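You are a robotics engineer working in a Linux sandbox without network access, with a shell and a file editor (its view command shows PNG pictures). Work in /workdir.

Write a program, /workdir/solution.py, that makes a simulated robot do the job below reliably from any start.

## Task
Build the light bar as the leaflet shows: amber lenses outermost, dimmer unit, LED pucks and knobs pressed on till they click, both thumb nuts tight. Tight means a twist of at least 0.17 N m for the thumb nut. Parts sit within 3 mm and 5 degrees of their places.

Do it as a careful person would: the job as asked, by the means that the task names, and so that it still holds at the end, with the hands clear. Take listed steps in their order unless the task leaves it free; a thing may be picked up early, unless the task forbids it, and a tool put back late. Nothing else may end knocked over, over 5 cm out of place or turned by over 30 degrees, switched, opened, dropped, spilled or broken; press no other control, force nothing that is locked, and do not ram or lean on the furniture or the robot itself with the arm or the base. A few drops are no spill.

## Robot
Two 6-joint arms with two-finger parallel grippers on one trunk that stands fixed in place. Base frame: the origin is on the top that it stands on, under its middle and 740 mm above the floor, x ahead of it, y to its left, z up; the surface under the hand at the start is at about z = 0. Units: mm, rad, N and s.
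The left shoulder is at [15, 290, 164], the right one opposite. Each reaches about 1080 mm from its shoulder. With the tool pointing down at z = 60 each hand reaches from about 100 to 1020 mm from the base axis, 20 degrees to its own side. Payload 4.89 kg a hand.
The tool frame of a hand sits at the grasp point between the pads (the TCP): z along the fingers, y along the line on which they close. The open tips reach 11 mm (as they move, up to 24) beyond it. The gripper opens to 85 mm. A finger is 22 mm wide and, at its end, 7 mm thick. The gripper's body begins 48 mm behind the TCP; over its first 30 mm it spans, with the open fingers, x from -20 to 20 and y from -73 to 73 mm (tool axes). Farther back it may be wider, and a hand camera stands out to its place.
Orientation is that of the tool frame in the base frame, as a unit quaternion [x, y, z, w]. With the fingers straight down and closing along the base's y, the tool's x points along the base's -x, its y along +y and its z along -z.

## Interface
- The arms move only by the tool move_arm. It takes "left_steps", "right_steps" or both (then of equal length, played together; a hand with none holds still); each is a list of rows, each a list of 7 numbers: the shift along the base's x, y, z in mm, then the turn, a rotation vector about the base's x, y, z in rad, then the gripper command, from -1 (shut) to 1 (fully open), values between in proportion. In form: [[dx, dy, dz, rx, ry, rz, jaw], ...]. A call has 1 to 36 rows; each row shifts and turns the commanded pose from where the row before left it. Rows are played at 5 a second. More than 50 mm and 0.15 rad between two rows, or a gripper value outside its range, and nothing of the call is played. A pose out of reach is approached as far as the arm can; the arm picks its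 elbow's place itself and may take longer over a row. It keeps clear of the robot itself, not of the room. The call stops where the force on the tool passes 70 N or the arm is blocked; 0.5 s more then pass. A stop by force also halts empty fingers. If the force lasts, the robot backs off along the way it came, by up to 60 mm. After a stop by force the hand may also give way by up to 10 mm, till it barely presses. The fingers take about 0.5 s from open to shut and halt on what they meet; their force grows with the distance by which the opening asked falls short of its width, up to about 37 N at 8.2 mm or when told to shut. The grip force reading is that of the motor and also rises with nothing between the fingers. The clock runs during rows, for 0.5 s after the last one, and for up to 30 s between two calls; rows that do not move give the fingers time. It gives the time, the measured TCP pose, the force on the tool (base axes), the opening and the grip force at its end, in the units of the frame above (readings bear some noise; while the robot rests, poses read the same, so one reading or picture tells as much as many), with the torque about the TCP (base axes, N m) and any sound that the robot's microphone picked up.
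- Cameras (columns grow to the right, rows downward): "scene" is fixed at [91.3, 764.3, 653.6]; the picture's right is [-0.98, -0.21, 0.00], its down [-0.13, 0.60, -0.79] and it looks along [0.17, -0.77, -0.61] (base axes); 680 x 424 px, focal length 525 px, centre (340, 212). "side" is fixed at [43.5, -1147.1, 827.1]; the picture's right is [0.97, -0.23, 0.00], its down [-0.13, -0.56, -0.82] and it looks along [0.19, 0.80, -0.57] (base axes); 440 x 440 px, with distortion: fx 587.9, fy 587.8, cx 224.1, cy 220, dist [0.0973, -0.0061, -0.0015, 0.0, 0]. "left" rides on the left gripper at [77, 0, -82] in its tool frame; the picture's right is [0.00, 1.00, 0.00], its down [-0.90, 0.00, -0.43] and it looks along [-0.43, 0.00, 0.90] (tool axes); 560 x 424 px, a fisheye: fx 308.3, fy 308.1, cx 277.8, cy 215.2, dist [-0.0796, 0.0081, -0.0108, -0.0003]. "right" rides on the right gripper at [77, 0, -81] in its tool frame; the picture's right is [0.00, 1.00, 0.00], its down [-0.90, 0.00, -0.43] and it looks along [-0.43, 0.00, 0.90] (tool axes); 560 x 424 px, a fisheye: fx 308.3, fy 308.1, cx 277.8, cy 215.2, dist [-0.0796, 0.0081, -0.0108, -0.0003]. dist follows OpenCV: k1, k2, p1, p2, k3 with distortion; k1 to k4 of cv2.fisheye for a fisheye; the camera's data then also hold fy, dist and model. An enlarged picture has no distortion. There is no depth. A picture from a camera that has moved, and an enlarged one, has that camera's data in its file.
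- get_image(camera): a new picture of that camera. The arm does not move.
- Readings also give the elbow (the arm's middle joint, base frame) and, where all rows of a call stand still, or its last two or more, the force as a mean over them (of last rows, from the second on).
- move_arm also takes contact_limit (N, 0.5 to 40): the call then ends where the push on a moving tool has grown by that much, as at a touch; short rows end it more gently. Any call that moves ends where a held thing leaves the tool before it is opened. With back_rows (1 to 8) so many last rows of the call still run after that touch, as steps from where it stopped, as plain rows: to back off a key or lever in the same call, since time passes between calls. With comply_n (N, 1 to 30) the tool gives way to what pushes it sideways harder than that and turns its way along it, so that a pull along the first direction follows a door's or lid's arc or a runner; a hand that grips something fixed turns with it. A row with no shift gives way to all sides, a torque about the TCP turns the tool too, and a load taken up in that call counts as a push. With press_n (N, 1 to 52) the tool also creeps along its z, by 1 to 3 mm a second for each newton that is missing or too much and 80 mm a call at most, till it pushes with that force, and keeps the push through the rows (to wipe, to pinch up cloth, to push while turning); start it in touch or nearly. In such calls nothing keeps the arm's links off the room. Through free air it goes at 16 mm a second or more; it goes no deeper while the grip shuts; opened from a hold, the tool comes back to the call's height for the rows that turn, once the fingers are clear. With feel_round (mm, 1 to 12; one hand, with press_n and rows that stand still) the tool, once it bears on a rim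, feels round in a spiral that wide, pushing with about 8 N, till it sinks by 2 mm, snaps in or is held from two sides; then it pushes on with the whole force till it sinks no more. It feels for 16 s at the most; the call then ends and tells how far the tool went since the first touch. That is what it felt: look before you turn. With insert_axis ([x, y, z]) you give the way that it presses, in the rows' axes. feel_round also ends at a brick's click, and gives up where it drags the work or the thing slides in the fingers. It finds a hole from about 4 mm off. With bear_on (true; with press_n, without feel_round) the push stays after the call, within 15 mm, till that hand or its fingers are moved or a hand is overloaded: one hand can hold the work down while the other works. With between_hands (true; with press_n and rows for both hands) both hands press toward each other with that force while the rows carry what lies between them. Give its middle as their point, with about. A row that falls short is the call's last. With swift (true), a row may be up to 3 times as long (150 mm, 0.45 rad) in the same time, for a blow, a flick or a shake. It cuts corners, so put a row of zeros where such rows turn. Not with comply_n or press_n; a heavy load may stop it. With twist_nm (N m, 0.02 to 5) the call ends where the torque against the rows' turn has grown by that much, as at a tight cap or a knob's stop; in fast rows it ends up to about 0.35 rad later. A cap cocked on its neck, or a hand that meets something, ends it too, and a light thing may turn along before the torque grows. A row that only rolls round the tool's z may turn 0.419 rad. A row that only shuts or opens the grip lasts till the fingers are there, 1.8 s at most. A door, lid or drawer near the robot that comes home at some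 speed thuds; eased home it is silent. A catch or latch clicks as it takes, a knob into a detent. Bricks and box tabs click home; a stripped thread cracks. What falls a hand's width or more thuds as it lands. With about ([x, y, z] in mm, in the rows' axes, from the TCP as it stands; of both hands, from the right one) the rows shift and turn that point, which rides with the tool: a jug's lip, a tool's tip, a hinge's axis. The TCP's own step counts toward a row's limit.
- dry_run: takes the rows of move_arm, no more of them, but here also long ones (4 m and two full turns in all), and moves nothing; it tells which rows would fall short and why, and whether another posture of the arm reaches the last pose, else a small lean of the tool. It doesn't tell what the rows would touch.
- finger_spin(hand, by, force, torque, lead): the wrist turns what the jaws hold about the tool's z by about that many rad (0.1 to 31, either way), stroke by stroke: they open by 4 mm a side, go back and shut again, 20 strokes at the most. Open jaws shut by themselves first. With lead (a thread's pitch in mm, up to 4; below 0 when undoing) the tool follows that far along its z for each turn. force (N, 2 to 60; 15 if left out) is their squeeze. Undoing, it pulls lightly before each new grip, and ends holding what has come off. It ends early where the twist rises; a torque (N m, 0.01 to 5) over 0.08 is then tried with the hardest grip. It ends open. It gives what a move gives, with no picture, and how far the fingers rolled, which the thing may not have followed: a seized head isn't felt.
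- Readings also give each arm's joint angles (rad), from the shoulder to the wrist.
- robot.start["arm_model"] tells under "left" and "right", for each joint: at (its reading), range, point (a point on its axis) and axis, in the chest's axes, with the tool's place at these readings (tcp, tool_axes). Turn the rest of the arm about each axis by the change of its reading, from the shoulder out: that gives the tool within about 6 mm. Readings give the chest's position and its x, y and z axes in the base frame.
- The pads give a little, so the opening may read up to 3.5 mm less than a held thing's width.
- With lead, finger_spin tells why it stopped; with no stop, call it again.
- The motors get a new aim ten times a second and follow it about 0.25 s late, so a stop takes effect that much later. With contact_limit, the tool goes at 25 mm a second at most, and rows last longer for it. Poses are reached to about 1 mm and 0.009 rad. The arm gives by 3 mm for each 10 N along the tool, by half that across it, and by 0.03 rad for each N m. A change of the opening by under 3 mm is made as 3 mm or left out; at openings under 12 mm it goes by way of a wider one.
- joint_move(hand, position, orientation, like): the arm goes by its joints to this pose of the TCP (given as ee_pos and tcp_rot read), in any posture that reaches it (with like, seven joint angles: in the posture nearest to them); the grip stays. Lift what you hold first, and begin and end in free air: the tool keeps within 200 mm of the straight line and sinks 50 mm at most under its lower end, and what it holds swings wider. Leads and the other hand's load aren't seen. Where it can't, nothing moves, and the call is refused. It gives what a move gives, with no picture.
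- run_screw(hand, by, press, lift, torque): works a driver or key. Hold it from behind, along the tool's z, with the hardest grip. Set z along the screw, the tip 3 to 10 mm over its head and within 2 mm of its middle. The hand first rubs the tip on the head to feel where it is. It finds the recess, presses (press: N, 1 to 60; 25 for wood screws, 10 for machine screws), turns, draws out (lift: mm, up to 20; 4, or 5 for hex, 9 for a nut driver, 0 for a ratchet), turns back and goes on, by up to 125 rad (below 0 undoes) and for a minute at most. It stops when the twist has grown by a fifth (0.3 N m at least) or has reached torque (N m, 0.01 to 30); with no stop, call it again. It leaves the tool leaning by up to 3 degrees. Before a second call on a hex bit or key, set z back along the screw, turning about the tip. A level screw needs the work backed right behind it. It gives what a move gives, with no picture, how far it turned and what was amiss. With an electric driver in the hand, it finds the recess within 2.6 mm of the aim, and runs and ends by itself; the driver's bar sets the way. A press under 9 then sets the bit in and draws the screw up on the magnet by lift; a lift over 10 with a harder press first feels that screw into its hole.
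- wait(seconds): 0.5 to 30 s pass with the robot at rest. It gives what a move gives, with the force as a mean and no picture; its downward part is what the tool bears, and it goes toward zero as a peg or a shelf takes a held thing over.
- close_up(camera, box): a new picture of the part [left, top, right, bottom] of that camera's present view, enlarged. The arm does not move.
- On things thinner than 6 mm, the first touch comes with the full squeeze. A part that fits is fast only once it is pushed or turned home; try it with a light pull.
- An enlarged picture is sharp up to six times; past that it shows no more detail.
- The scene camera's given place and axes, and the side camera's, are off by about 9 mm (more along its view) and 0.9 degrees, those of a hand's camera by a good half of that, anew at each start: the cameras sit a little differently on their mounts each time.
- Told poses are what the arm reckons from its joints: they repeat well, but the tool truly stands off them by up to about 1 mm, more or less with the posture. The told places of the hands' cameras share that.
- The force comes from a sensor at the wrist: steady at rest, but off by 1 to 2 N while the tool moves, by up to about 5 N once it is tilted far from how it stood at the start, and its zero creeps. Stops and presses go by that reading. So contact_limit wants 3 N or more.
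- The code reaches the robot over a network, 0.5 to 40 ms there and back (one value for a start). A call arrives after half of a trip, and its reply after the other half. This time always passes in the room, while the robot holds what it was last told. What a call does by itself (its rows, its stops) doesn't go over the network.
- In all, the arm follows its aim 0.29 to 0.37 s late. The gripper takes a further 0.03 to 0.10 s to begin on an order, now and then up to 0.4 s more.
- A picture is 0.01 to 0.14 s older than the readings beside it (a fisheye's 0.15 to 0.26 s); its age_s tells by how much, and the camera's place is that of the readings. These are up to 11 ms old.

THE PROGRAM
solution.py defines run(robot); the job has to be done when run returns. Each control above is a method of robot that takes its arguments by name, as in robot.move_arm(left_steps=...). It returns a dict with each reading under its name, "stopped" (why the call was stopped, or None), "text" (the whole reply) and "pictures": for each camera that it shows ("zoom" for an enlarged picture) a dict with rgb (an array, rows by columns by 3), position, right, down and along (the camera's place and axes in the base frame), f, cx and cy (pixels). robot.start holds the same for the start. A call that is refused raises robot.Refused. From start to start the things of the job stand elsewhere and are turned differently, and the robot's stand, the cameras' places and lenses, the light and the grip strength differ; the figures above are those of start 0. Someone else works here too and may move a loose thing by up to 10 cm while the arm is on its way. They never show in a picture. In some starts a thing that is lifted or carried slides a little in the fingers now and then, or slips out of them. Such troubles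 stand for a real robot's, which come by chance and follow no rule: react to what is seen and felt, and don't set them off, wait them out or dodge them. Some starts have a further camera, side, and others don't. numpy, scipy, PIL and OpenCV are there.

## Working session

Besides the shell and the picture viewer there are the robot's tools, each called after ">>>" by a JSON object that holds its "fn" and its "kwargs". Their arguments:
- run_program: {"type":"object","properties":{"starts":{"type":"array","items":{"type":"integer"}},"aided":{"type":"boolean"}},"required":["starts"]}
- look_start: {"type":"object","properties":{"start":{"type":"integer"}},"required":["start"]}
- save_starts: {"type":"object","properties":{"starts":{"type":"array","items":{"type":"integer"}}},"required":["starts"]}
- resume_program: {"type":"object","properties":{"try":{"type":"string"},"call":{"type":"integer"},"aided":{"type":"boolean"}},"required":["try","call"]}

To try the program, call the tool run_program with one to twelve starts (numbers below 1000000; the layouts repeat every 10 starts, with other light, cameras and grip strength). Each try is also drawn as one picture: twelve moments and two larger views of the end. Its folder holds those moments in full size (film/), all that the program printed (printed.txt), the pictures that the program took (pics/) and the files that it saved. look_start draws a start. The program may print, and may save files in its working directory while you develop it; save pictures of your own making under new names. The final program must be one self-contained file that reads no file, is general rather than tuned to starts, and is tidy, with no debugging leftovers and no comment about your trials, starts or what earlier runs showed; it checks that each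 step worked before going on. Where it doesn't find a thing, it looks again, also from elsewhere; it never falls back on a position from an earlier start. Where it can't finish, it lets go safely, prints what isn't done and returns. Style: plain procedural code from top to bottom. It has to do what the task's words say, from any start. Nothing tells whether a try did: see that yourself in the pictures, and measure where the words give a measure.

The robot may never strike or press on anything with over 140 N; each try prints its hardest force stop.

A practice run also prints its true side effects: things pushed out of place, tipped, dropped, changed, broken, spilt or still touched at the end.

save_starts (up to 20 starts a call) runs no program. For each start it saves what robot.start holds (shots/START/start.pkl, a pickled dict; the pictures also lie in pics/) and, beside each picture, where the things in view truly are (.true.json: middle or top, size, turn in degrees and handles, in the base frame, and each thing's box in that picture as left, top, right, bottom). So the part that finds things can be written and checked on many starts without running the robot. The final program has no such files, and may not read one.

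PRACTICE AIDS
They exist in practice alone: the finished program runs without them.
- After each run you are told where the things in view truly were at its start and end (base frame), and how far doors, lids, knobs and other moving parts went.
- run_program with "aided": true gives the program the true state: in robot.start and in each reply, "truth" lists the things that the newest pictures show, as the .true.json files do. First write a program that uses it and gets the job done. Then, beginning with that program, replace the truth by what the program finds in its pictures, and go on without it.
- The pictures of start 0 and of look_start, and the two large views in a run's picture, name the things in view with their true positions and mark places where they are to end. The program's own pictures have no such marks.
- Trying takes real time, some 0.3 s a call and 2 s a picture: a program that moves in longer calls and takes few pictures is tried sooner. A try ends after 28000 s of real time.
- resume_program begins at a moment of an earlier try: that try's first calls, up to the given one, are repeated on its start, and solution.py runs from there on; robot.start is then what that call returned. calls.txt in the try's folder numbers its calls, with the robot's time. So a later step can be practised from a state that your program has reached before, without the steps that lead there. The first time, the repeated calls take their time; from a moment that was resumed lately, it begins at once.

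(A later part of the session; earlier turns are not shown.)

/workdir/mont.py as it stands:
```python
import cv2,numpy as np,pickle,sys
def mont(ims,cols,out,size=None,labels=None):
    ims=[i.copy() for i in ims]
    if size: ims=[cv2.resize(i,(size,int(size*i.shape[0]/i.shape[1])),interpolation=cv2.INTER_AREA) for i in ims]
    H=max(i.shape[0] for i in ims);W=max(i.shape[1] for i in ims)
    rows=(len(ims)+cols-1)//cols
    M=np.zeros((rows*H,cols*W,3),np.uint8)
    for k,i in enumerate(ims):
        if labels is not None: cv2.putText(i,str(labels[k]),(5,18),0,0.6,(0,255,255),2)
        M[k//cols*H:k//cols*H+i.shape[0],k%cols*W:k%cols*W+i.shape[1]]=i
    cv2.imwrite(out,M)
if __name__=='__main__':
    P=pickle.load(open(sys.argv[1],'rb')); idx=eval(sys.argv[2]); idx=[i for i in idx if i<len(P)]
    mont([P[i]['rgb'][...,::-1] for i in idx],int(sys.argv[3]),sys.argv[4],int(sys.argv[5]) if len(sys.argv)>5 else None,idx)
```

```bash
cd /workdir && cat p4_task.py && cat dev.py && cat trace.txt && cat show.py && cat tlib.py
```

```text
# ---------------------------------------------------------------- taking a part

def grip_width(part, tool):
    lengthwise = part.kind == "dimmer unit" and abs(part.pose[:3, 0] @ tool[:3, 1]) > 0.7
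    return 50.0 if lengthwise else SHAPES[part.kind].width


def grasp_pose(part, yaw, lean):
    """The tool pose that sets the lowest corner of the fingertips at the part's gripping height."""
    tool = pointing_down(part.pose[:3, 3] + (0, 0, SHAPES[part.kind].tips + 14), yaw, lean)
    depth = (14 - 11 * np.sin(lean)) / np.cos(lean)
    return tool @ frame((0, 0, depth - tip_reach(grip_width(part, tool))))


def plan_grasp(job, hand, part):
    """The most upright grasp that has room and that the arm reaches, as yaw and lean."""
    step = 15 if SHAPES[part.kind].is_round else 180 if part.kind == "cover" else 90
    yaws = yaw_of(part.pose) + np.arange(0, 360, step) * DEGREE
    for lean in np.arange(0, 46, 7.5) * DEGREE:
        tools = [grasp_pose(part, yaw, lean) for yaw in yaws]
        width = max(grip_width(part, tool) for tool in tools) + 12
        tool = roomiest(job, hand, [(tool, 0) for tool in tools], width, part.pose[:3, 3])
        if tool is not None:
            return yaw_of(tool) - yaw_of(part.pose), lean
    return None


def look_at_part(job, hand, part):
    """Measures anew where a loose part stands; False if it isn't there."""
    model = SHAPES[part.kind]
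    view = take_view(job, hand, apply(part.pose, (0, 0, model.face)), min(model.radius + 25, 110))
    others = [thing for thing in job.bar + job.loose if thing is not part]
    found = locate(view, [part], others, 8, 0.1)
    if found:
        part.pose = upright(found[0].pose[:3, 3], yaw_of(part.pose if model.is_round else found[0].pose))
    return bool(found)


def pick(job, part):
    """Takes a loose part up to the carrying height; True if it is in the hand."""
    hand = "left" if part.pose[1, 3] > 0 else "right"
    make_room(job, hand)
    plan = plan_grasp(job, hand, part)
    if plan is None:
        return False
    goal = grasp_pose(part, yaw_of(part.pose) + plan[0], plan[1])
    width = grip_width(part, goal)
    job.jaw[hand] = 2 * (width + 12) / OPEN - 1
    if not travel(job, hand, raised(goal, CARRY_HEIGHT - part.pose[2, 3])) or not look_at_part(job, hand, part):
        return False
    goal = grasp_pose(part, yaw_of(part.pose) + plan[0], plan[1])
    near = raised(goal, SHAPES[part.kind].face - SHAPES[part.kind].tips + 5)
    down = (move(job, hand, [raised(goal, CARRY_HEIGHT - part.pose[2, 3])])
            and move(job, hand, [near], 5, contact_limit=6) and align(job, hand, near)
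            and move(job, hand, [goal], 2.5, contact_limit=4))
    if down and abs(open_to(job, hand, 0) - width + 1.5) < 3.5:
        job.loose = [thing for thing in job.loose if thing is not part]
        job.held = Record(kind=part.kind, hand=hand, grip=inv(tool_pose(job, hand)) @ part.pose)
        look_at_held(job)
        return rise(job, hand)
    open_to(job, hand, width + 12)
    rise(job, hand)
    return False


# ---------------------------------------------------------------- fitting a part

def seat_of(job, step):
    """Where a step's part belongs, on the thing that takes it."""
    place = apply(job.bar[0].pose, (step.x, 0, step.z))
    bearers = [thing.pose for thing in job.bar if thing.kind == step.on]
    bearer = min(bearers, key=lambda pose: norm(pose[:2, 3] - place[:2]))
    along = 0 if SHAPES[step.on].is_round else round(apply(inv(bearer), place)[0] / step.x) * step.x if step.x else 0
    return upright((*apply(bearer, (along, 0, SHAPES[step.on].face))[:2], place[2]), yaw_of(job.bar[0].pose))


def placing_pose(job, step, spin):
    return seat_of(job, step) @ upright((0, 0, 0), spin) @ inv(job.held.grip)


def plan_placing(job, step):
    """The turn of the held part on its seat that leaves the gripper most room."""
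    model, seat = SHAPES[step.kind], seat_of(job, step)
    part = held_things(job)[0]
    options = []
    for spin in np.arange(0, 360, 15 if model.is_round else 180) * DEGREE:
        turned = 0 if model.is_round else abs(wrapped(yaw_of(seat) + spin - yaw_of(part.pose)))
        options.append((placing_pose(job, step, spin), 3 * turned))
    width = reading(job, job.held.hand, "gripper_width") + 12
    tool = roomiest(job, job.held.hand, options, width, seat[:3, 3])
    return None if tool is None else yaw_of(inv(seat) @ tool @ job.held.grip)


def lower_onto_seat(job, step):
    """Sets the held part on its seat; gives how high above its place it came to rest."""
    hand = job.held.hand
    spin = plan_placing(job, step)
    if spin is None:
        return None
    seat = seat_of(job, step)
    above = CARRY_HEIGHT - seat[2, 3]
    if step.kind == "cover":
        aside = seat[:3, 1] * np.sign(seat[0, 1]) * 100
        travel(job, hand, frame(aside) @ raised(placing_pose(job, step, spin), above))
    else:
        travel(job, hand, raised(placing_pose(job, step, spin), above))
    if not look_at_bar(job, hand, seat[:3, 3]) or not look_at_held(job):
        return None
    move(job, hand, [raised(placing_pose(job, step, spin), above)])
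    move(job, hand, [raised(placing_pose(job, step, spin), step.entry + 4)], 5, contact_limit=6)
    if not look_at_held(job):
        return None
    goal = placing_pose(job, step, spin)
    align(job, hand, raised(goal, step.entry + 3))
    move(job, hand, [raised(tool_pose(job, hand), -step.entry - 7)], 1.0, contact_limit=4)
    return tool_pose(job, hand)[2, 3] - goal[2, 3]


def let_go(job):
    hand = job.held.hand
    part = held_things(job)[0]
    open_to(job, hand, reading(job, hand, "gripper_width") + 12)
    job.held = None
    rise(job, hand)
    return part


def press_home(job, hand, step):
    """Pushes a part straight down with the fingertips; True if it clicks."""
    seat = seat_of(job, step)
    width = 14 if step.kind == "dimmer unit" else 0
    top = apply(seat, (0, 0, SHAPES[step.kind].face + 2 + tip_reach(width)))
    options = [(pointing_down(top, yaw_of(seat) + turn), 0) for turn in (0, np.pi)]
    goal = roomiest(job, hand, options, width, seat[:3, 3])
    if goal is None:
        return False
    open_to(job, hand, width)
    travel(job, hand, raised(goal, max(CARRY_HEIGHT + 28 - goal[2, 3], 15)))
    move(job, hand, [raised(goal, 9)], 5, contact_limit=6)
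    align(job, hand, raised(goal, 8))
    move(job, hand, [raised(goal, -5)], 1.0, contact_limit=4)
    stand_still(job, hand, 12, press_n=34)
    clicked = "click" in job.reply["text"]
    rise(job, hand)
    return clicked


def tighten(job):
    hand = job.held.hand
    for _ in range(4):
        job.reply = job.robot.finger_spin(hand=hand, by=31, force=20, torque=0.25, lead=1.0)
    return True


def inspect(job, hand, step):
    """Looks at a part that was just fitted, and adds it to the bar."""
    open_to(job, hand, OPEN)
    seat = seat_of(job, step)
    part = Record(kind=step.kind, pose=seat)
    view = look_at_bar(job, hand, apply(seat, (0, 0, SHAPES[step.kind].face / 2)), [part])
    part.pose = seat_of(job, step)
    result = view and fit(view, [part], job.bar if step.kind != "cover" else [], part.pose, ASKEW, 2.0)
    job.bar.append(part)
    return True


def install(job, step):
    for _ in range(2):
        parts = [thing for thing in job.loose if thing.kind == step.kind]
        if not parts or not pick(job, parts[0]):
            survey(job)
            continue
        hand = job.held.hand
        height = lower_onto_seat(job, step)
        if height is None:
            return False
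        if step.kind == "thumb nut":
            tighten(job)
        let_go(job)
        if step.clicks:
            press_home(job, hand, step)
        return inspect(job, hand, step)
    return False


def leaflet_steps():
    """Each part in the leaflet's order: what takes it, its place on the bar, and the height over
    that place at which it begins to go in."""
    table = [("dimmer unit", "heat sink", (0.0,), PLATE, 5, True),
             ("LED puck", "heat sink", RINGS, PLATE, 4, True),
             ("reflector cup", "heat sink", RINGS, PLATE, 5, False),
             ("amber lens", "reflector cup", RINGS[::3], PLATE + 29.5, 5, False),
             ("opal lens", "reflector cup", RINGS[1:3], PLATE + 29.5, 5, False),
             ("spacer sleeve", "heat sink", STUDS, PLATE, 55, False),
             ("cover", "heat sink", (0.0,), PLATE, 12, False),
             ("thumb nut", "heat sink", STUDS, PLATE + 46, 9, False),
             ("knob", "dimmer unit", SHAFTS, PLATE + 47, 9, True)]
    return [Record(kind=kind, on=on, x=x, z=z, entry=entry, clicks=clicks)
            for kind, on, places, z, entry, clicks in table for x in places]


def new_job(robot):
    start = robot.start
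    job = Record(robot=robot, reply=start, bar=[], loose=[], fixed=list(POST), held=None,
                 jaw={}, foot={}, mount={}, camera_in_tool={})
    for hand in HANDS:
        job.jaw[hand] = 1.0
        job.foot[hand] = np.array(start["arm_model"][hand]["point"][0][:2]) + start["chest position"][:2]
        job.mount[hand] = np.eye(4)
        job.camera_in_tool[hand] = inv(tool_pose(job, hand)) @ camera_pose(start["pictures"][hand])
    return job


def run(robot):
    job = new_job(robot)
    for hand in HANDS:
        park(job, hand)
    if find_sink(job) and all(calibrate(job, hand) for hand in HANDS):
        survey(job)
        for step in leaflet_steps():
            if not install(job, step):
                print("Not done:", step.kind)
                break
    for hand in HANDS:
        park(job, hand)


# ======== development harness ========
import pickle as _pk, time as _t, traceback as _tb, re as _re
np.set_printoptions(precision=2, suppress=True, linewidth=220)
_D = Record(views=[], n=0, depth=0, job=None, fits=[], dry=0)
def _p6(T): return np.r_[T[:3, 3], yaw_of(T) / DEGREE, tilt_of(T) / DEGREE].round(2).tolist()
def _fmt(a):
    if isinstance(a, np.ndarray) and a.shape == (4, 4): return str(_p6(a))
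    if isinstance(a, np.ndarray): return str(a.round(2).tolist()) if a.size < 8 else '..'
    if isinstance(a, Record):
        if hasattr(a, 'image'): return 'v%d' % a.id
        if hasattr(a, 'robot'): return ''
        if hasattr(a, 'entry'): return f'{a.kind}@{a.x}'
        if hasattr(a, 'pose') and hasattr(a, 'kind'): return f'{a.kind}{_p6(a.pose)}'
        return 'R'
    if isinstance(a, (list, tuple)): return '(' + ','.join(_fmt(x) for x in a[:4]) + ')'
    if isinstance(a, (float, np.floating)): return '%.2f' % a
    return str(a)
def _log(*a): print('  ' * _D.depth + ' '.join(str(x) for x in a), flush=True)
class _Proxy:
    def __init__(s, r): s.r = r; s.start = r.start; s.Refused = r.Refused
    def __getattr__(s, name):
        f = getattr(s.r, name)
        def g(**kw):
            r = f(**kw); _D.n += 1
            if name == 'close_up': _D.pic = r['pictures']['zoom']; return r
            if name == 'dry_run': _D.dry += 1; _D.lastdry = r['text']; return r
            extra = [l for l in r['text'].split('\n') if not _re.match(r'(time|left_|right_|chest|left joints|right joints)', l)]
            h = kw.get('hand') or ('left' if 'left_steps' in kw else 'right' if 'right_steps' in kw else None)
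            if h and (_VERBOSE or extra or name != 'move_arm'):
                o = {k: v for k, v in kw.items() if not k.endswith('_steps') and k != 'hand'}
                _log(f'#{_D.n} t{r["time"]}', name[:4], h[0], len(kw.get(h + '_steps', [])), o or '', r[h + '_ee_pos'], 'F', r[h + '_contact_force'], 'T', r[h + '_ft_torque'], 'w', r[h + '_gripper_width'], '|'.join(extra))
            elif extra: _log(f'#{_D.n}', name, '|'.join(extra))
            return r
        return g
def _wrap(name):
    f = globals().get(name)
    if f is None: return
    def g(*a, **k):
        _log('>', name, *[_fmt(x) for x in a], f'#{_D.n}'); _D.depth += 1
        try: r = f(*a, **k)
        finally: _D.depth -= 1
        j = _D.job
        more = ''
        if name == 'calibrate': more = (j.mount[a[1]][:3, 3], turn_of(j.mount[a[1]]) * 1000, _p6(j.bar[0].pose))
        if name == 'survey': more = [(t.kind[:5], t.pose[:3, 3].round(1).tolist()) for t in j.loose]
        if name == 'look_at_held' and j.held: more = (j.held.grip[:3, 3], np.degrees(np.arcsin(j.held.grip[:2, 2])))
        if name == 'look_at_bar': more = _p6(j.bar[0].pose)
        if name in ('align',): T = tool_pose(j, a[1]); more = (T[:3, 3] - a[2][:3, 3], turn_of(T @ inv(a[2])) * 1000)
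        _log('<', name, _fmt(r), more)
        return r
    globals()[name] = g
_take_view, _fit, _new_job, _run = take_view, fit, new_job, run
def take_view(job, hand, *a):
    v = _take_view(job, hand, *a); v.id = len(_D.views)
    d = dict(vars(v)); del d['image']; d['png'] = cv2.imencode('.jpg', _D.pic['rgb'][..., ::-1], [cv2.IMWRITE_JPEG_QUALITY, 97])[1]; d['hand'] = hand; d['call'] = _D.n; d['tool'] = tool_pose(job, hand)
    d['bar'] = [(t.kind, t.pose.copy()) for t in job.bar]; d['loose'] = [(t.kind, t.pose.copy()) for t in job.loose]; d['held'] = job.held and (job.held.kind, job.held.grip.copy())
    import sys; d['by'] = sys._getframe(1).f_code.co_name
    _D.views.append(d); return v
def fit(view, group, others, axes, spread, slack):
    r = _fit(view, group, others, axes, spread, slack)
    if r:
        d = inv(axes) @ r.shift @ axes
        _D.fits.append((view.id, [(t.kind, r.shift @ t.pose) for t in group], r.support, r.count, project(view, apply(r.shift, r.match.points)), r.match.pixels))
        if _D.views[view.id]['by'] != 'overview': _log('fit v%d' % view.id, group[0].kind, len(group), 'sup %.2f/%d' % (r.support, r.count), d[:3, 3], turn_of(d) / DEGREE, 'res %.2f' % np.median(abs(misfit(view, r.match, r.shift))) if len(r.match.points) else '')
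    elif _D.views[view.id]['by'] != 'overview': _log('fit v%d' % view.id, group[0].kind, 'None')
    return r
def new_job(robot):
    _D.job = _new_job(robot); return _D.job
for _n in _TRACE.split(): _wrap(_n)
def run(robot):
    t = _t.time()
    try: _run(_Proxy(robot))
    except Exception: _tb.print_exc(file=__import__('sys').stdout)
    _pk.dump((_D.views, _D.fits), open('views.pkl', 'wb'))
    print('END calls', _D.n, 'dry', _D.dry, 'views', len(_D.views), 'real', round(_t.time() - t), 'bar', len(_D.job.bar))
install pick plan_grasp plan_placing lower_onto_seat look_at_held look_at_bar look_at_part align press_home tighten inspect calibrate survey find_sink
import sys,pickle,glob,cv2,numpy as np
from mont import mont
d=glob.glob(f'runs/{int(sys.argv[1]):03d}_*')[0]
V,F=pickle.load(open(d+'/views.pkl','rb'))
idx=[i for i in eval(sys.argv[2]) if i<len(V)]; cols=int(sys.argv[3]) if len(sys.argv)>3 else 4; size=int(sys.argv[4]) if len(sys.argv)>4 else 480
ims=[]
for i in idx:
    im=cv2.imdecode(V[i]['png'],1)
    if len(sys.argv)<=5:
      for vid,g,sup,n,a,b in F:
        if vid==i and (sup>0.6 or V[i]['by']!='overview'):
            for p,q in zip(a,b):
                ok=np.hypot(*(p-q))<2.5
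                cv2.circle(im,tuple(int(round(x*16)) for x in p),22,(0,255,0) if ok else (0,0,255),-1,cv2.LINE_AA,4)
    ims.append(im)
mont(ims,cols,'v/a.png',size,[f"{i} {V[i]['by']}" for i in idx])
import pickle,time,glob
exec(open('/workdir/p1_shapes.py').read()+open('/workdir/p2_vision.py').read())
from mont import mont
np.set_printoptions(precision=2,suppress=True,linewidth=200)
def load(n):
    V,F=pickle.load(open(glob.glob(f'/workdir/runs/{n:03d}_*')[0]+'/views.pkl','rb'))
    return V,F
def mk(d):
    v=Record(**d); v.image=cv2.GaussianBlur(cv2.imdecode(d['png'],1)[...,::-1].astype(np.float32),(0,0),0.8)
    v.bar=[Record(kind=k,pose=p) for k,p in d['bar']]; v.loose=[Record(kind=k,pose=p) for k,p in d['loose']]
    return v
```

```bash
cd /workdir && ls runs runs/012_start0 && wc runs/012_start0/printed.txt && sed -n 1,140p runs/012_start0/printed.txt | cut -c1-260
```

```text
runs:
002_start0
003_start0
004_start0
005_start0
006_start0
007_start0
008_start0
009_start0
010_start0
011_start0
012_start0
013_start5
014_start5

runs/012_start0:
calls.txt
film
film.png
pics
printed.txt
solution.py
views.pkl
  1366  18629 109824 runs/012_start0/printed.txt
#1 t3.9 move l 16  [339.8, 399.9, 339.7] F [0.0, 0.1, 0.2] T [0.01, 0.01, 0.0] w 85.1 
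#2 t5.8 move r 6  [340.4, -399.7, 339.8] F [0.4, 0.4, -0.1] T [-0.06, 0.08, 0.01] w 85.1 
> find_sink  #2
  #3 t9.6 move l 15  [359.8, 60.1, 350.8] F [-0.1, 0.6, -0.1] T [-0.08, 0.01, 0.02] w 85.1 
< find_sink True 
> calibrate  left #5
  #6 t14.9 move l 12  [242.0, -80.7, 160.4] F [0.6, 1.4, 0.0] T [-0.18, 0.06, 0.1] w 85.1 
  fit v1 heat sink 1 sup 0.98/483 [-1.7   0.96  6.38] [-0.05 -0.06 -0.13] res 0.12
  fit v1 heat sink 1 sup 0.98/481 [ 4.23 -1.02  6.38] [-0.06 -0.06 -0.13] res 0.12
  fit v1 heat sink 1 sup 0.97/482 [-3.67 -4.96  6.38] [-0.02 -0.07 -0.13] res 0.12
  #9 t19.2 move l 12  [246.1, -7.2, 167.7] F [0.2, -0.8, -0.1] T [0.12, 0.01, 0.01] w 85.1 
  fit v2 heat sink 1 sup 0.99/467 [ 0.12 -2.3   4.75] [-0.86  0.35  0.08] res 0.14
  fit v2 heat sink 1 sup 0.97/468 [ 6.05 -0.34  4.76] [-0.87  0.36  0.08] res 0.14
  fit v2 heat sink 1 sup 0.98/462 [-1.85  3.62  4.77] [-0.86  0.35  0.08] res 0.14
  #12 t23.4 move l 12  [211.7, 2.6, 167.8] F [0.0, -0.7, -0.5] T [0.1, -0.01, 0.0] w 85.1 
  fit v3 heat sink 1 sup 1.00/483 [1.19 2.7  5.09] [-0.29 -0.1   0.04] res 0.12
  fit v3 heat sink 1 sup 0.99/486 [7.12 0.73 5.09] [-0.29 -0.1   0.04] res 0.12
  fit v3 heat sink 1 sup 1.00/481 [-0.79 -3.23  5.09] [-0.29 -0.1   0.03] res 0.12
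  #15 t27.8 move l 12  [190.4, -26.1, 167.7] F [0.4, 0.3, -0.3] T [-0.04, 0.08, 0.0] w 85.1 
  fit v4 heat sink 1 sup 1.00/453 [0.61 2.56 4.79] [-0.09 -0.3   0.05] res 0.12
  fit v4 heat sink 1 sup 1.00/453 [-5.32  0.58  4.79] [-0.08 -0.3   0.05] res 0.12
  fit v4 heat sink 1 sup 1.00/453 [ 2.58 -3.37  4.79] [-0.08 -0.3   0.05] res 0.12
  #18 t30.8 move l 6  [266.7, -27.3, 164.2] F [-0.3, 1.0, -0.2] T [-0.1, -0.03, 0.05] w 85.1 
  fit v5 heat sink 1 sup 0.96/448 [ 0.84 -0.07  6.35] [ 0.28 -0.23 -0.09] res 0.11
  fit v5 heat sink 1 sup 0.96/445 [-5.09  1.89  6.35] [ 0.26 -0.23 -0.1 ] res 0.11
  fit v5 heat sink 1 sup 0.95/452 [-1.14 -6.05  6.35] [ 0.15 -0.23 -0.09] res 0.11
< calibrate True (array([-2.17,  2.41,  5.82]), array([ 1.04, -5.52, -1.8 ]), [225.7, -32.09, 0.4, 82.66, 0.24])
> calibrate  right #20
  #21 t36.7 move l 20  [340.2, 399.4, 339.7] F [0.0, 0.5, -0.4] T [-0.06, 0.0, 0.01] w 85.1 
  #22 t41.4 move r 20  [246.7, 20.3, 160.1] F [0.0, -0.6, 0.0] T [0.12, 0.04, -0.01] w 85.1 
  fit v6 heat sink 1 sup 1.00/462 [ 0.27  1.45 -9.29] [0.3  0.23 0.5 ] res 0.08
  fit v6 heat sink 1 sup 1.00/468 [-5.65  3.4  -9.29] [0.26 0.23 0.5 ] res 0.07
  fit v6 heat sink 1 sup 1.00/469 [-3.94 -4.28 -9.29] [ 0.26  0.23 -2.93] res 0.08
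  #25 t45.6 move r 12  [247.4, -54.6, 168.3] F [0.9, 0.6, -0.5] T [-0.09, 0.13, -0.02] w 85.1 
  fit v7 heat sink 1 sup 1.00/456 [  1.69   2.96 -11.05] [-0.59  0.06  0.46] res 0.11
  fit v7 heat sink 1 sup 0.99/462 [  7.61   4.95 -11.04] [-0.55  0.09  0.48] res 0.11
  fit v7 heat sink 1 sup 1.00/453 [ -0.28   8.87 -11.04] [-0.61  0.06  0.46] res 0.11
  #28 t50.1 move r 12  [212.7, -60.2, 168.3] F [0.1, -0.1, -0.3] T [0.03, 0.01, -0.02] w 85.1 
  fit v8 heat sink 1 sup 1.00/478 [  1.82  -0.09 -10.68] [0.25 0.42 0.52] res 0.08
  fit v8 heat sink 1 sup 1.00/464 [  7.77  -2.08 -10.73] [0.23 0.41 0.52] res 0.07
  fit v8 heat sink 1 sup 1.00/478 [ -0.16  -6.01 -10.67] [0.25 0.43 0.52] res 0.08
  #31 t54.4 move r 12  [194.2, -29.6, 168.4] F [0.7, 0.4, 0.2] T [-0.06, 0.09, -0.01] w 85.1 
  fit v9 heat sink 1 sup 1.00/452 [ -0.1   -2.84 -10.28] [0.41 0.17 0.53] res 0.09
  fit v9 heat sink 1 sup 1.00/451 [  1.87  -8.77 -10.29] [0.41 0.17 0.53] res 0.10
  fit v9 heat sink 1 sup 1.00/452 [ -6.03  -4.82 -10.28] [0.41 0.17 0.52] res 0.09
  #34 t57.5 move r 6  [270.8, -32.9, 165.0] F [-0.3, 0.4, -0.4] T [-0.07, 0.01, 0.06] w 85.1 
  fit v10 heat sink 1 sup 0.96/452 [ 1.39  0.03 -9.96] [ 0.17 -0.05  0.53] res 0.09
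  fit v10 heat sink 1 sup 0.96/452 [-4.53  2.   -9.96] [ 0.17 -0.05  0.53] res 0.09
  fit v10 heat sink 1 sup 0.96/453 [ 3.72  5.76 -9.97] [ 0.2  -0.06 -2.91] res 0.09
< calibrate True (array([ 1.97,  2.55, -9.32]), array([-3.93, -0.48,  4.33]), [226.01, -32.46, -0.42, 82.94, 0.45])
> survey  #36
  #37 t63.0 move r 18  [339.3, -399.4, 339.3] F [0.9, 0.7, -0.4] T [-0.1, 0.15, 0.02] w 85.1 
  #38 t64.8 move l 6  [369.7, 400.5, 349.7] F [0.1, 0.6, -0.3] T [-0.08, 0.02, 0.02] w 85.1 
  #41 t71.7 move l 12  [370.5, 130.0, 349.8] F [0.1, 0.3, -0.1] T [-0.04, 0.04, 0.01] w 85.1 
  #44 t78.5 move l 12  [339.5, 399.6, 340.3] F [0.2, -0.4, -0.2] T [0.08, 0.03, -0.02] w 85.1 
  #45 t80.3 move r 6  [370.6, -400.6, 350.2] F [-0.2, 0.1, -0.1] T [-0.04, -0.03, 0.01] w 85.1 
  #48 t87.0 move r 12  [369.6, -129.5, 350.1] F [0.2, 0.0, -0.6] T [0.0, 0.04, 0.01] w 85.1 
< survey None [('cover', [355.2, -39.6, -0.8]), ('dimme', [212.6, 344.5, 5.2]), ('refle', [287.8, 354.1, 5.4]), ('refle', [362.6, 290.0, 5.1]), ('refle', [371.3, 217.7, 5.3]), ('refle', [359.1, 361.7, 5.4]), ('LED p', [293.1, 207.0, 4.4]), ('LED p', [224.7, 20
> install  dimmer unit@0.0 #50
  > pick  dimmer unit[212.61, 344.55, 5.17, 97.16, 0.0] #50
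    #51 t94.0 move r 12  [340.3, -399.8, 340.2] F [0.5, 0.4, -0.2] T [-0.07, 0.1, 0.02] w 85.1 
    > plan_grasp  left dimmer unit[212.61, 344.55, 5.17, 97.16, 0.0] #51
    < plan_grasp (-3.14,0.52) 
    #69 t98.5 move l 18  [213.8, 338.0, 133.9] F [0.8, 1.5, -0.6] T [-0.17, 0.06, 0.09] w 48.3 
    > look_at_part  left dimmer unit[212.61, 344.55, 5.17, 97.16, 0.0] #69
      fit v15 dimmer unit 1 sup 1.00/76 [ 0.15  0.02 -0.32] [ 0.02 -0.07  0.25] res 0.06
      fit v15 dimmer unit 1 sup 0.46/76 [-0.27 -0.67 -0.42] [0.01 0.01 0.26] res 0.06
      fit v15 dimmer unit 1 sup 0.51/76 [-0.89 -0.42 -0.18] [ 0.   -0.    0.23] res 0.06
    < look_at_part True 
    #72 t100.5 move l 1  [211.5, 338.8, 133.6] F [0.7, 1.5, -0.4] T [-0.17, 0.07, 0.09] w 48.3 
    #73 t103.8 move l 13 {'contact_limit': 6} [212.9, 339.0, 72.8] F [0.1, 1.5, -0.5] T [-0.18, -0.02, 0.05] w 48.3 
    > align  left [212.16, 338.53, 73.05, -82.59, 150.0] #73
      #74 t104.7 move l 1  [213.2, 338.0, 72.5] F [0.3, 1.0, -0.5] T [-0.1, 0.02, 0.04] w 48.3 
      #75 t105.5 move l 1  [211.9, 338.5, 73.4] F [0.8, 1.1, -0.4] T [-0.12, 0.07, 0.09] w 48.3 
    < align True (array([-0.26, -0.03,  0.35]), array([ 2.46, -0.27, -2.08]))
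    #76 t108.6 move l 12 {'contact_limit': 4} [211.8, 338.5, 45.0] F [1.0, 1.7, -0.2] T [-0.21, 0.09, 0.11] w 48.3 
    #77 t110.1 move l 3  [211.9, 338.4, 45.2] F [0.6, 1.8, -0.2] T [-0.22, 0.05, 0.07] w 36.1 
    > look_at_held  #77
      fit v16 dimmer unit 1 sup 1.00/51 [-0.03 -0.09 -0.29] [ 0.04  0.26 -0.33] res 0.09
    < look_at_held True (array([-14.62,   0.17,  38.5 ]), array([29.88, -0.  ]))
    #80 t112.4 move l 3  [211.8, 338.3, 50.9] F [0.3, 1.2, -1.1] T [-0.14, 0.01, 0.05] w 36.1 
    #81 t114.2 move l 5  [211.2, 338.8, 135.4] F [0.6, 1.3, -1.3] T [-0.13, 0.05, 0.05] w 36.1 
  < pick True 
  > lower_onto_seat  dimmer unit@0.0 #81
    > plan_placing  dimmer unit@0.0 #81
    < plan_placing 0.00 
    #83 t118.3 move l 17  [225.3, -38.9, 135.4] F [0.3, 1.2, -1.1] T [-0.15, 0.01, 0.03] w 36.1 
    > look_at_bar  left [225.84, -32.37, 23.58] #83
      fit v17 heat sink 1 sup 1.00/118 [-0.26  0.42  0.75] [ 0.28  0.09 -0.29] res 0.09
    < look_at_bar v17 [225.71, -31.92, 0.33, 82.65, 0.32]
    > look_at_held  #85
      fit v18 dimmer unit 1 sup 0.94/52 [-0.23  0.15 -0.04] [0.13 0.12 0.02] res 0.08
    < look_at_held True (array([-14.4 ,   0.36,  38.67]), array([29.76, -0.13]))
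    #88 t121.3 move l 1  [224.3, -38.9, 136.8] F [0.3, 1.7, -1.5] T [-0.19, 0.0, 0.0] w 36.1 
    #89 t124.5 move l 13 {'contact_limit': 6} [224.4, -38.6, 73.6] F [0.4, 1.1, -0.9] T [-0.14, 0.0, 0.04] w 36.1 
    > look_at_held  #89
      fit v19 dimmer unit 1 sup 0.90/52 [0.15 0.14 0.83] [ 0.13 -3.14  0.09] res 0.12
    < look_at_held True (array([-15.1 ,   0.56,  37.27]), array([32.9 , -0.27]))
    > align  left [224.26, -39.41, 71.83, -97.23, 147.1] #91
      #92 t126.5 move l 1  [224.4, -40.0, 72.4] F [0.7, 1.6, -1.1] T [-0.18, 0.04, 0.06] w 36.1 
      #93 t127.3 move l 1  [224.5, -39.0, 71.1] F [0.8, 1.3, -1.5] T [-0.12, 0.06, 0.08] w 36.1 
      #94 t128.2 move l 1  [224.3, -38.9, 72.0] F [0.6, 1.3, -0.9] T [-0.15, 0.02, 0.05] w 36.1 
      #95 t129.1 move l 1  [224.3, -40.0, 72.1] F [0.5, 1.7, -1.3] T [-0.18, 0.01, 0.03] w 36.1 
      #96 t129.9 move l 1  [224.6, -38.9, 71.6] F [0.6, 1.1, -1.0] T [-0.14, 0.02, 0.04] w 36.1 
    < align True (array([ 0.34,  0.51, -0.23]), array([-3.8 ,  5.07, -0.82]))
    #97 t132.2 move l 13 {'contact_limit': 4} [224.4, -39.4, 66.9] F [0.9, 1.1, 0.2] T [-0.15, 0.06, 0.08] w 36.1 stopped in row 9 (left hand): the force on the tool changed by as much as was asked; the commanded pose now lies on the row's line, as far along a
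  < lower_onto_seat 3.07 
  #98 t133.7 move l 3  [224.4, -39.5, 66.9] F [0.6, 1.0, -0.9] T [-0.08, 0.03, 0.05] w 47.9 
  #99 t135.0 move l 3  [224.5, -39.6, 72.6] F [0.5, 1.5, -0.5] T [-0.17, 0.02, 0.03] w 47.9 
  #100 t136.2 move l 3  [224.3, -39.4, 123.1] F [0.6, 1.5, -0.8] T [-0.14, 0.01, 0.03] w 47.9 
  > press_home  left dimmer unit@0.0 #100
    #102 t137.7 move l 3  [224.3, -39.4, 123.0] F [0.4, 1.3, -0.7] T [-0.12, 0.0, 0.02] w 14.1 
    #103 t139.6 move l 6  [225.4, -31.8, 123.0] F [0.2, 0.2, -0.1] T [-0.03, 0.03, 0.01] w 14.1 
    #104 t141.5 move l 6 {'contact_limit': 6} [225.7, -32.1, 97.3] F [0.4, -0.2, -0.6] T [0.02, 0.05, 0.01] w 14.1 
    > align  left [225.58, -31.95, 96.33, -97.35, 180.0] #104
      #105 t142.3 move l 1  [226.0, -32.0, 96.3] F [0.2, 0.5, -0.3] T [-0.07, 0.02, 0.01] w 14.1 
      #106 t143.2 move l 1  [224.9, -32.3, 96.2] F [-0.1, 0.1, -0.3] T [-0.02, -0.02, 0.0] w 14.1 
      #107 t144.1 move l 1  [225.8, -32.1, 96.2] F [-0.2, 0.2, 0.2] T [-0.02, -0.02, 0.01] w 14.1 
    < align True (array([ 0.22, -0.15, -0.13]), array([ 1.32, -1.5 ,  0.96]))
    #108 t147.1 move l 13 {'contact_limit': 4} [225.6, -32.2, 87.4] F [0.0, -0.3, 1.0] T [0.02, 0.01, 0.02] w 14.1 stopped in row 12 (left hand): the force on the tool changed by as much as was asked; the commanded pose now lies on the row's line, as far along
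    #109 t150.1 move l 12 {'press_n': 34} [226.0, -31.9, 86.1] F [-4.7, 7.6, 34.6] T [0.32, 0.25, -0.01] w 14.8 heard: snap
    #110 t151.4 move l 3  [225.9, -31.9, 86.2] F [-3.0, 4.3, 18.9] T [0.17, 0.12, 0.0] w 14.4 
    #111 t152.5 move l 2  [225.8, -31.5, 116.0] F [-0.1, 0.3, -0.5] T [-0.05, -0.01, -0.01] w 14.1 
  < press_home False 
  > inspect  left dimmer unit@0.0 #111
    #112 t154.1 move l 3  [225.8, -31.5, 116.2] F [-0.1, 0.1, -0.6] T [-0.01, -0.02, -0.02] w 85.1 
    > look_at_bar  left [225.58, -31.95, 43.33] (dimmer unit[225.58, -31.95, 24.33, 82.65, 0.0]) #112
      fit v20 heat sink 1 sup 1.00/282 [0.13 0.34 0.28] [-0.08  0.02 -0.02] res 0.10
    < look_at_bar v20 [225.82, -31.63, 0.61, 82.63, 0.29]
    fit v20 dimmer unit 1 sup 0.96/94 [0.14 0.27 0.1 ] [ 0.25 -0.02 -0.07] res 0.06
  < inspect True 
< install True 
> install  LED puck@104.0 #114
  > pick  LED puck[293.14, 207.02, 4.42, 90.0, 0.0] #114
    > plan_grasp  left LED puck[293.14, 207.02, 4.42, 90.0, 0.0] #114
    < plan_grasp (-2.36,0.00) 
    #116 t158.4 move l 12  [293.1, 206.8, 121.2] F [0.2, -0.2, 0.0] T [0.02, 0.01, 0.0] w 38.4 
    > look_at_part  left LED puck[293.14, 207.02, 4.42, 90.0, 0.0] #116
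      fit v21 LED puck 1 sup 1.00/89 [0.66 0.44 0.91] [-0.27  0.06  0.  ] res 0.14
    < look_at_part True 
```

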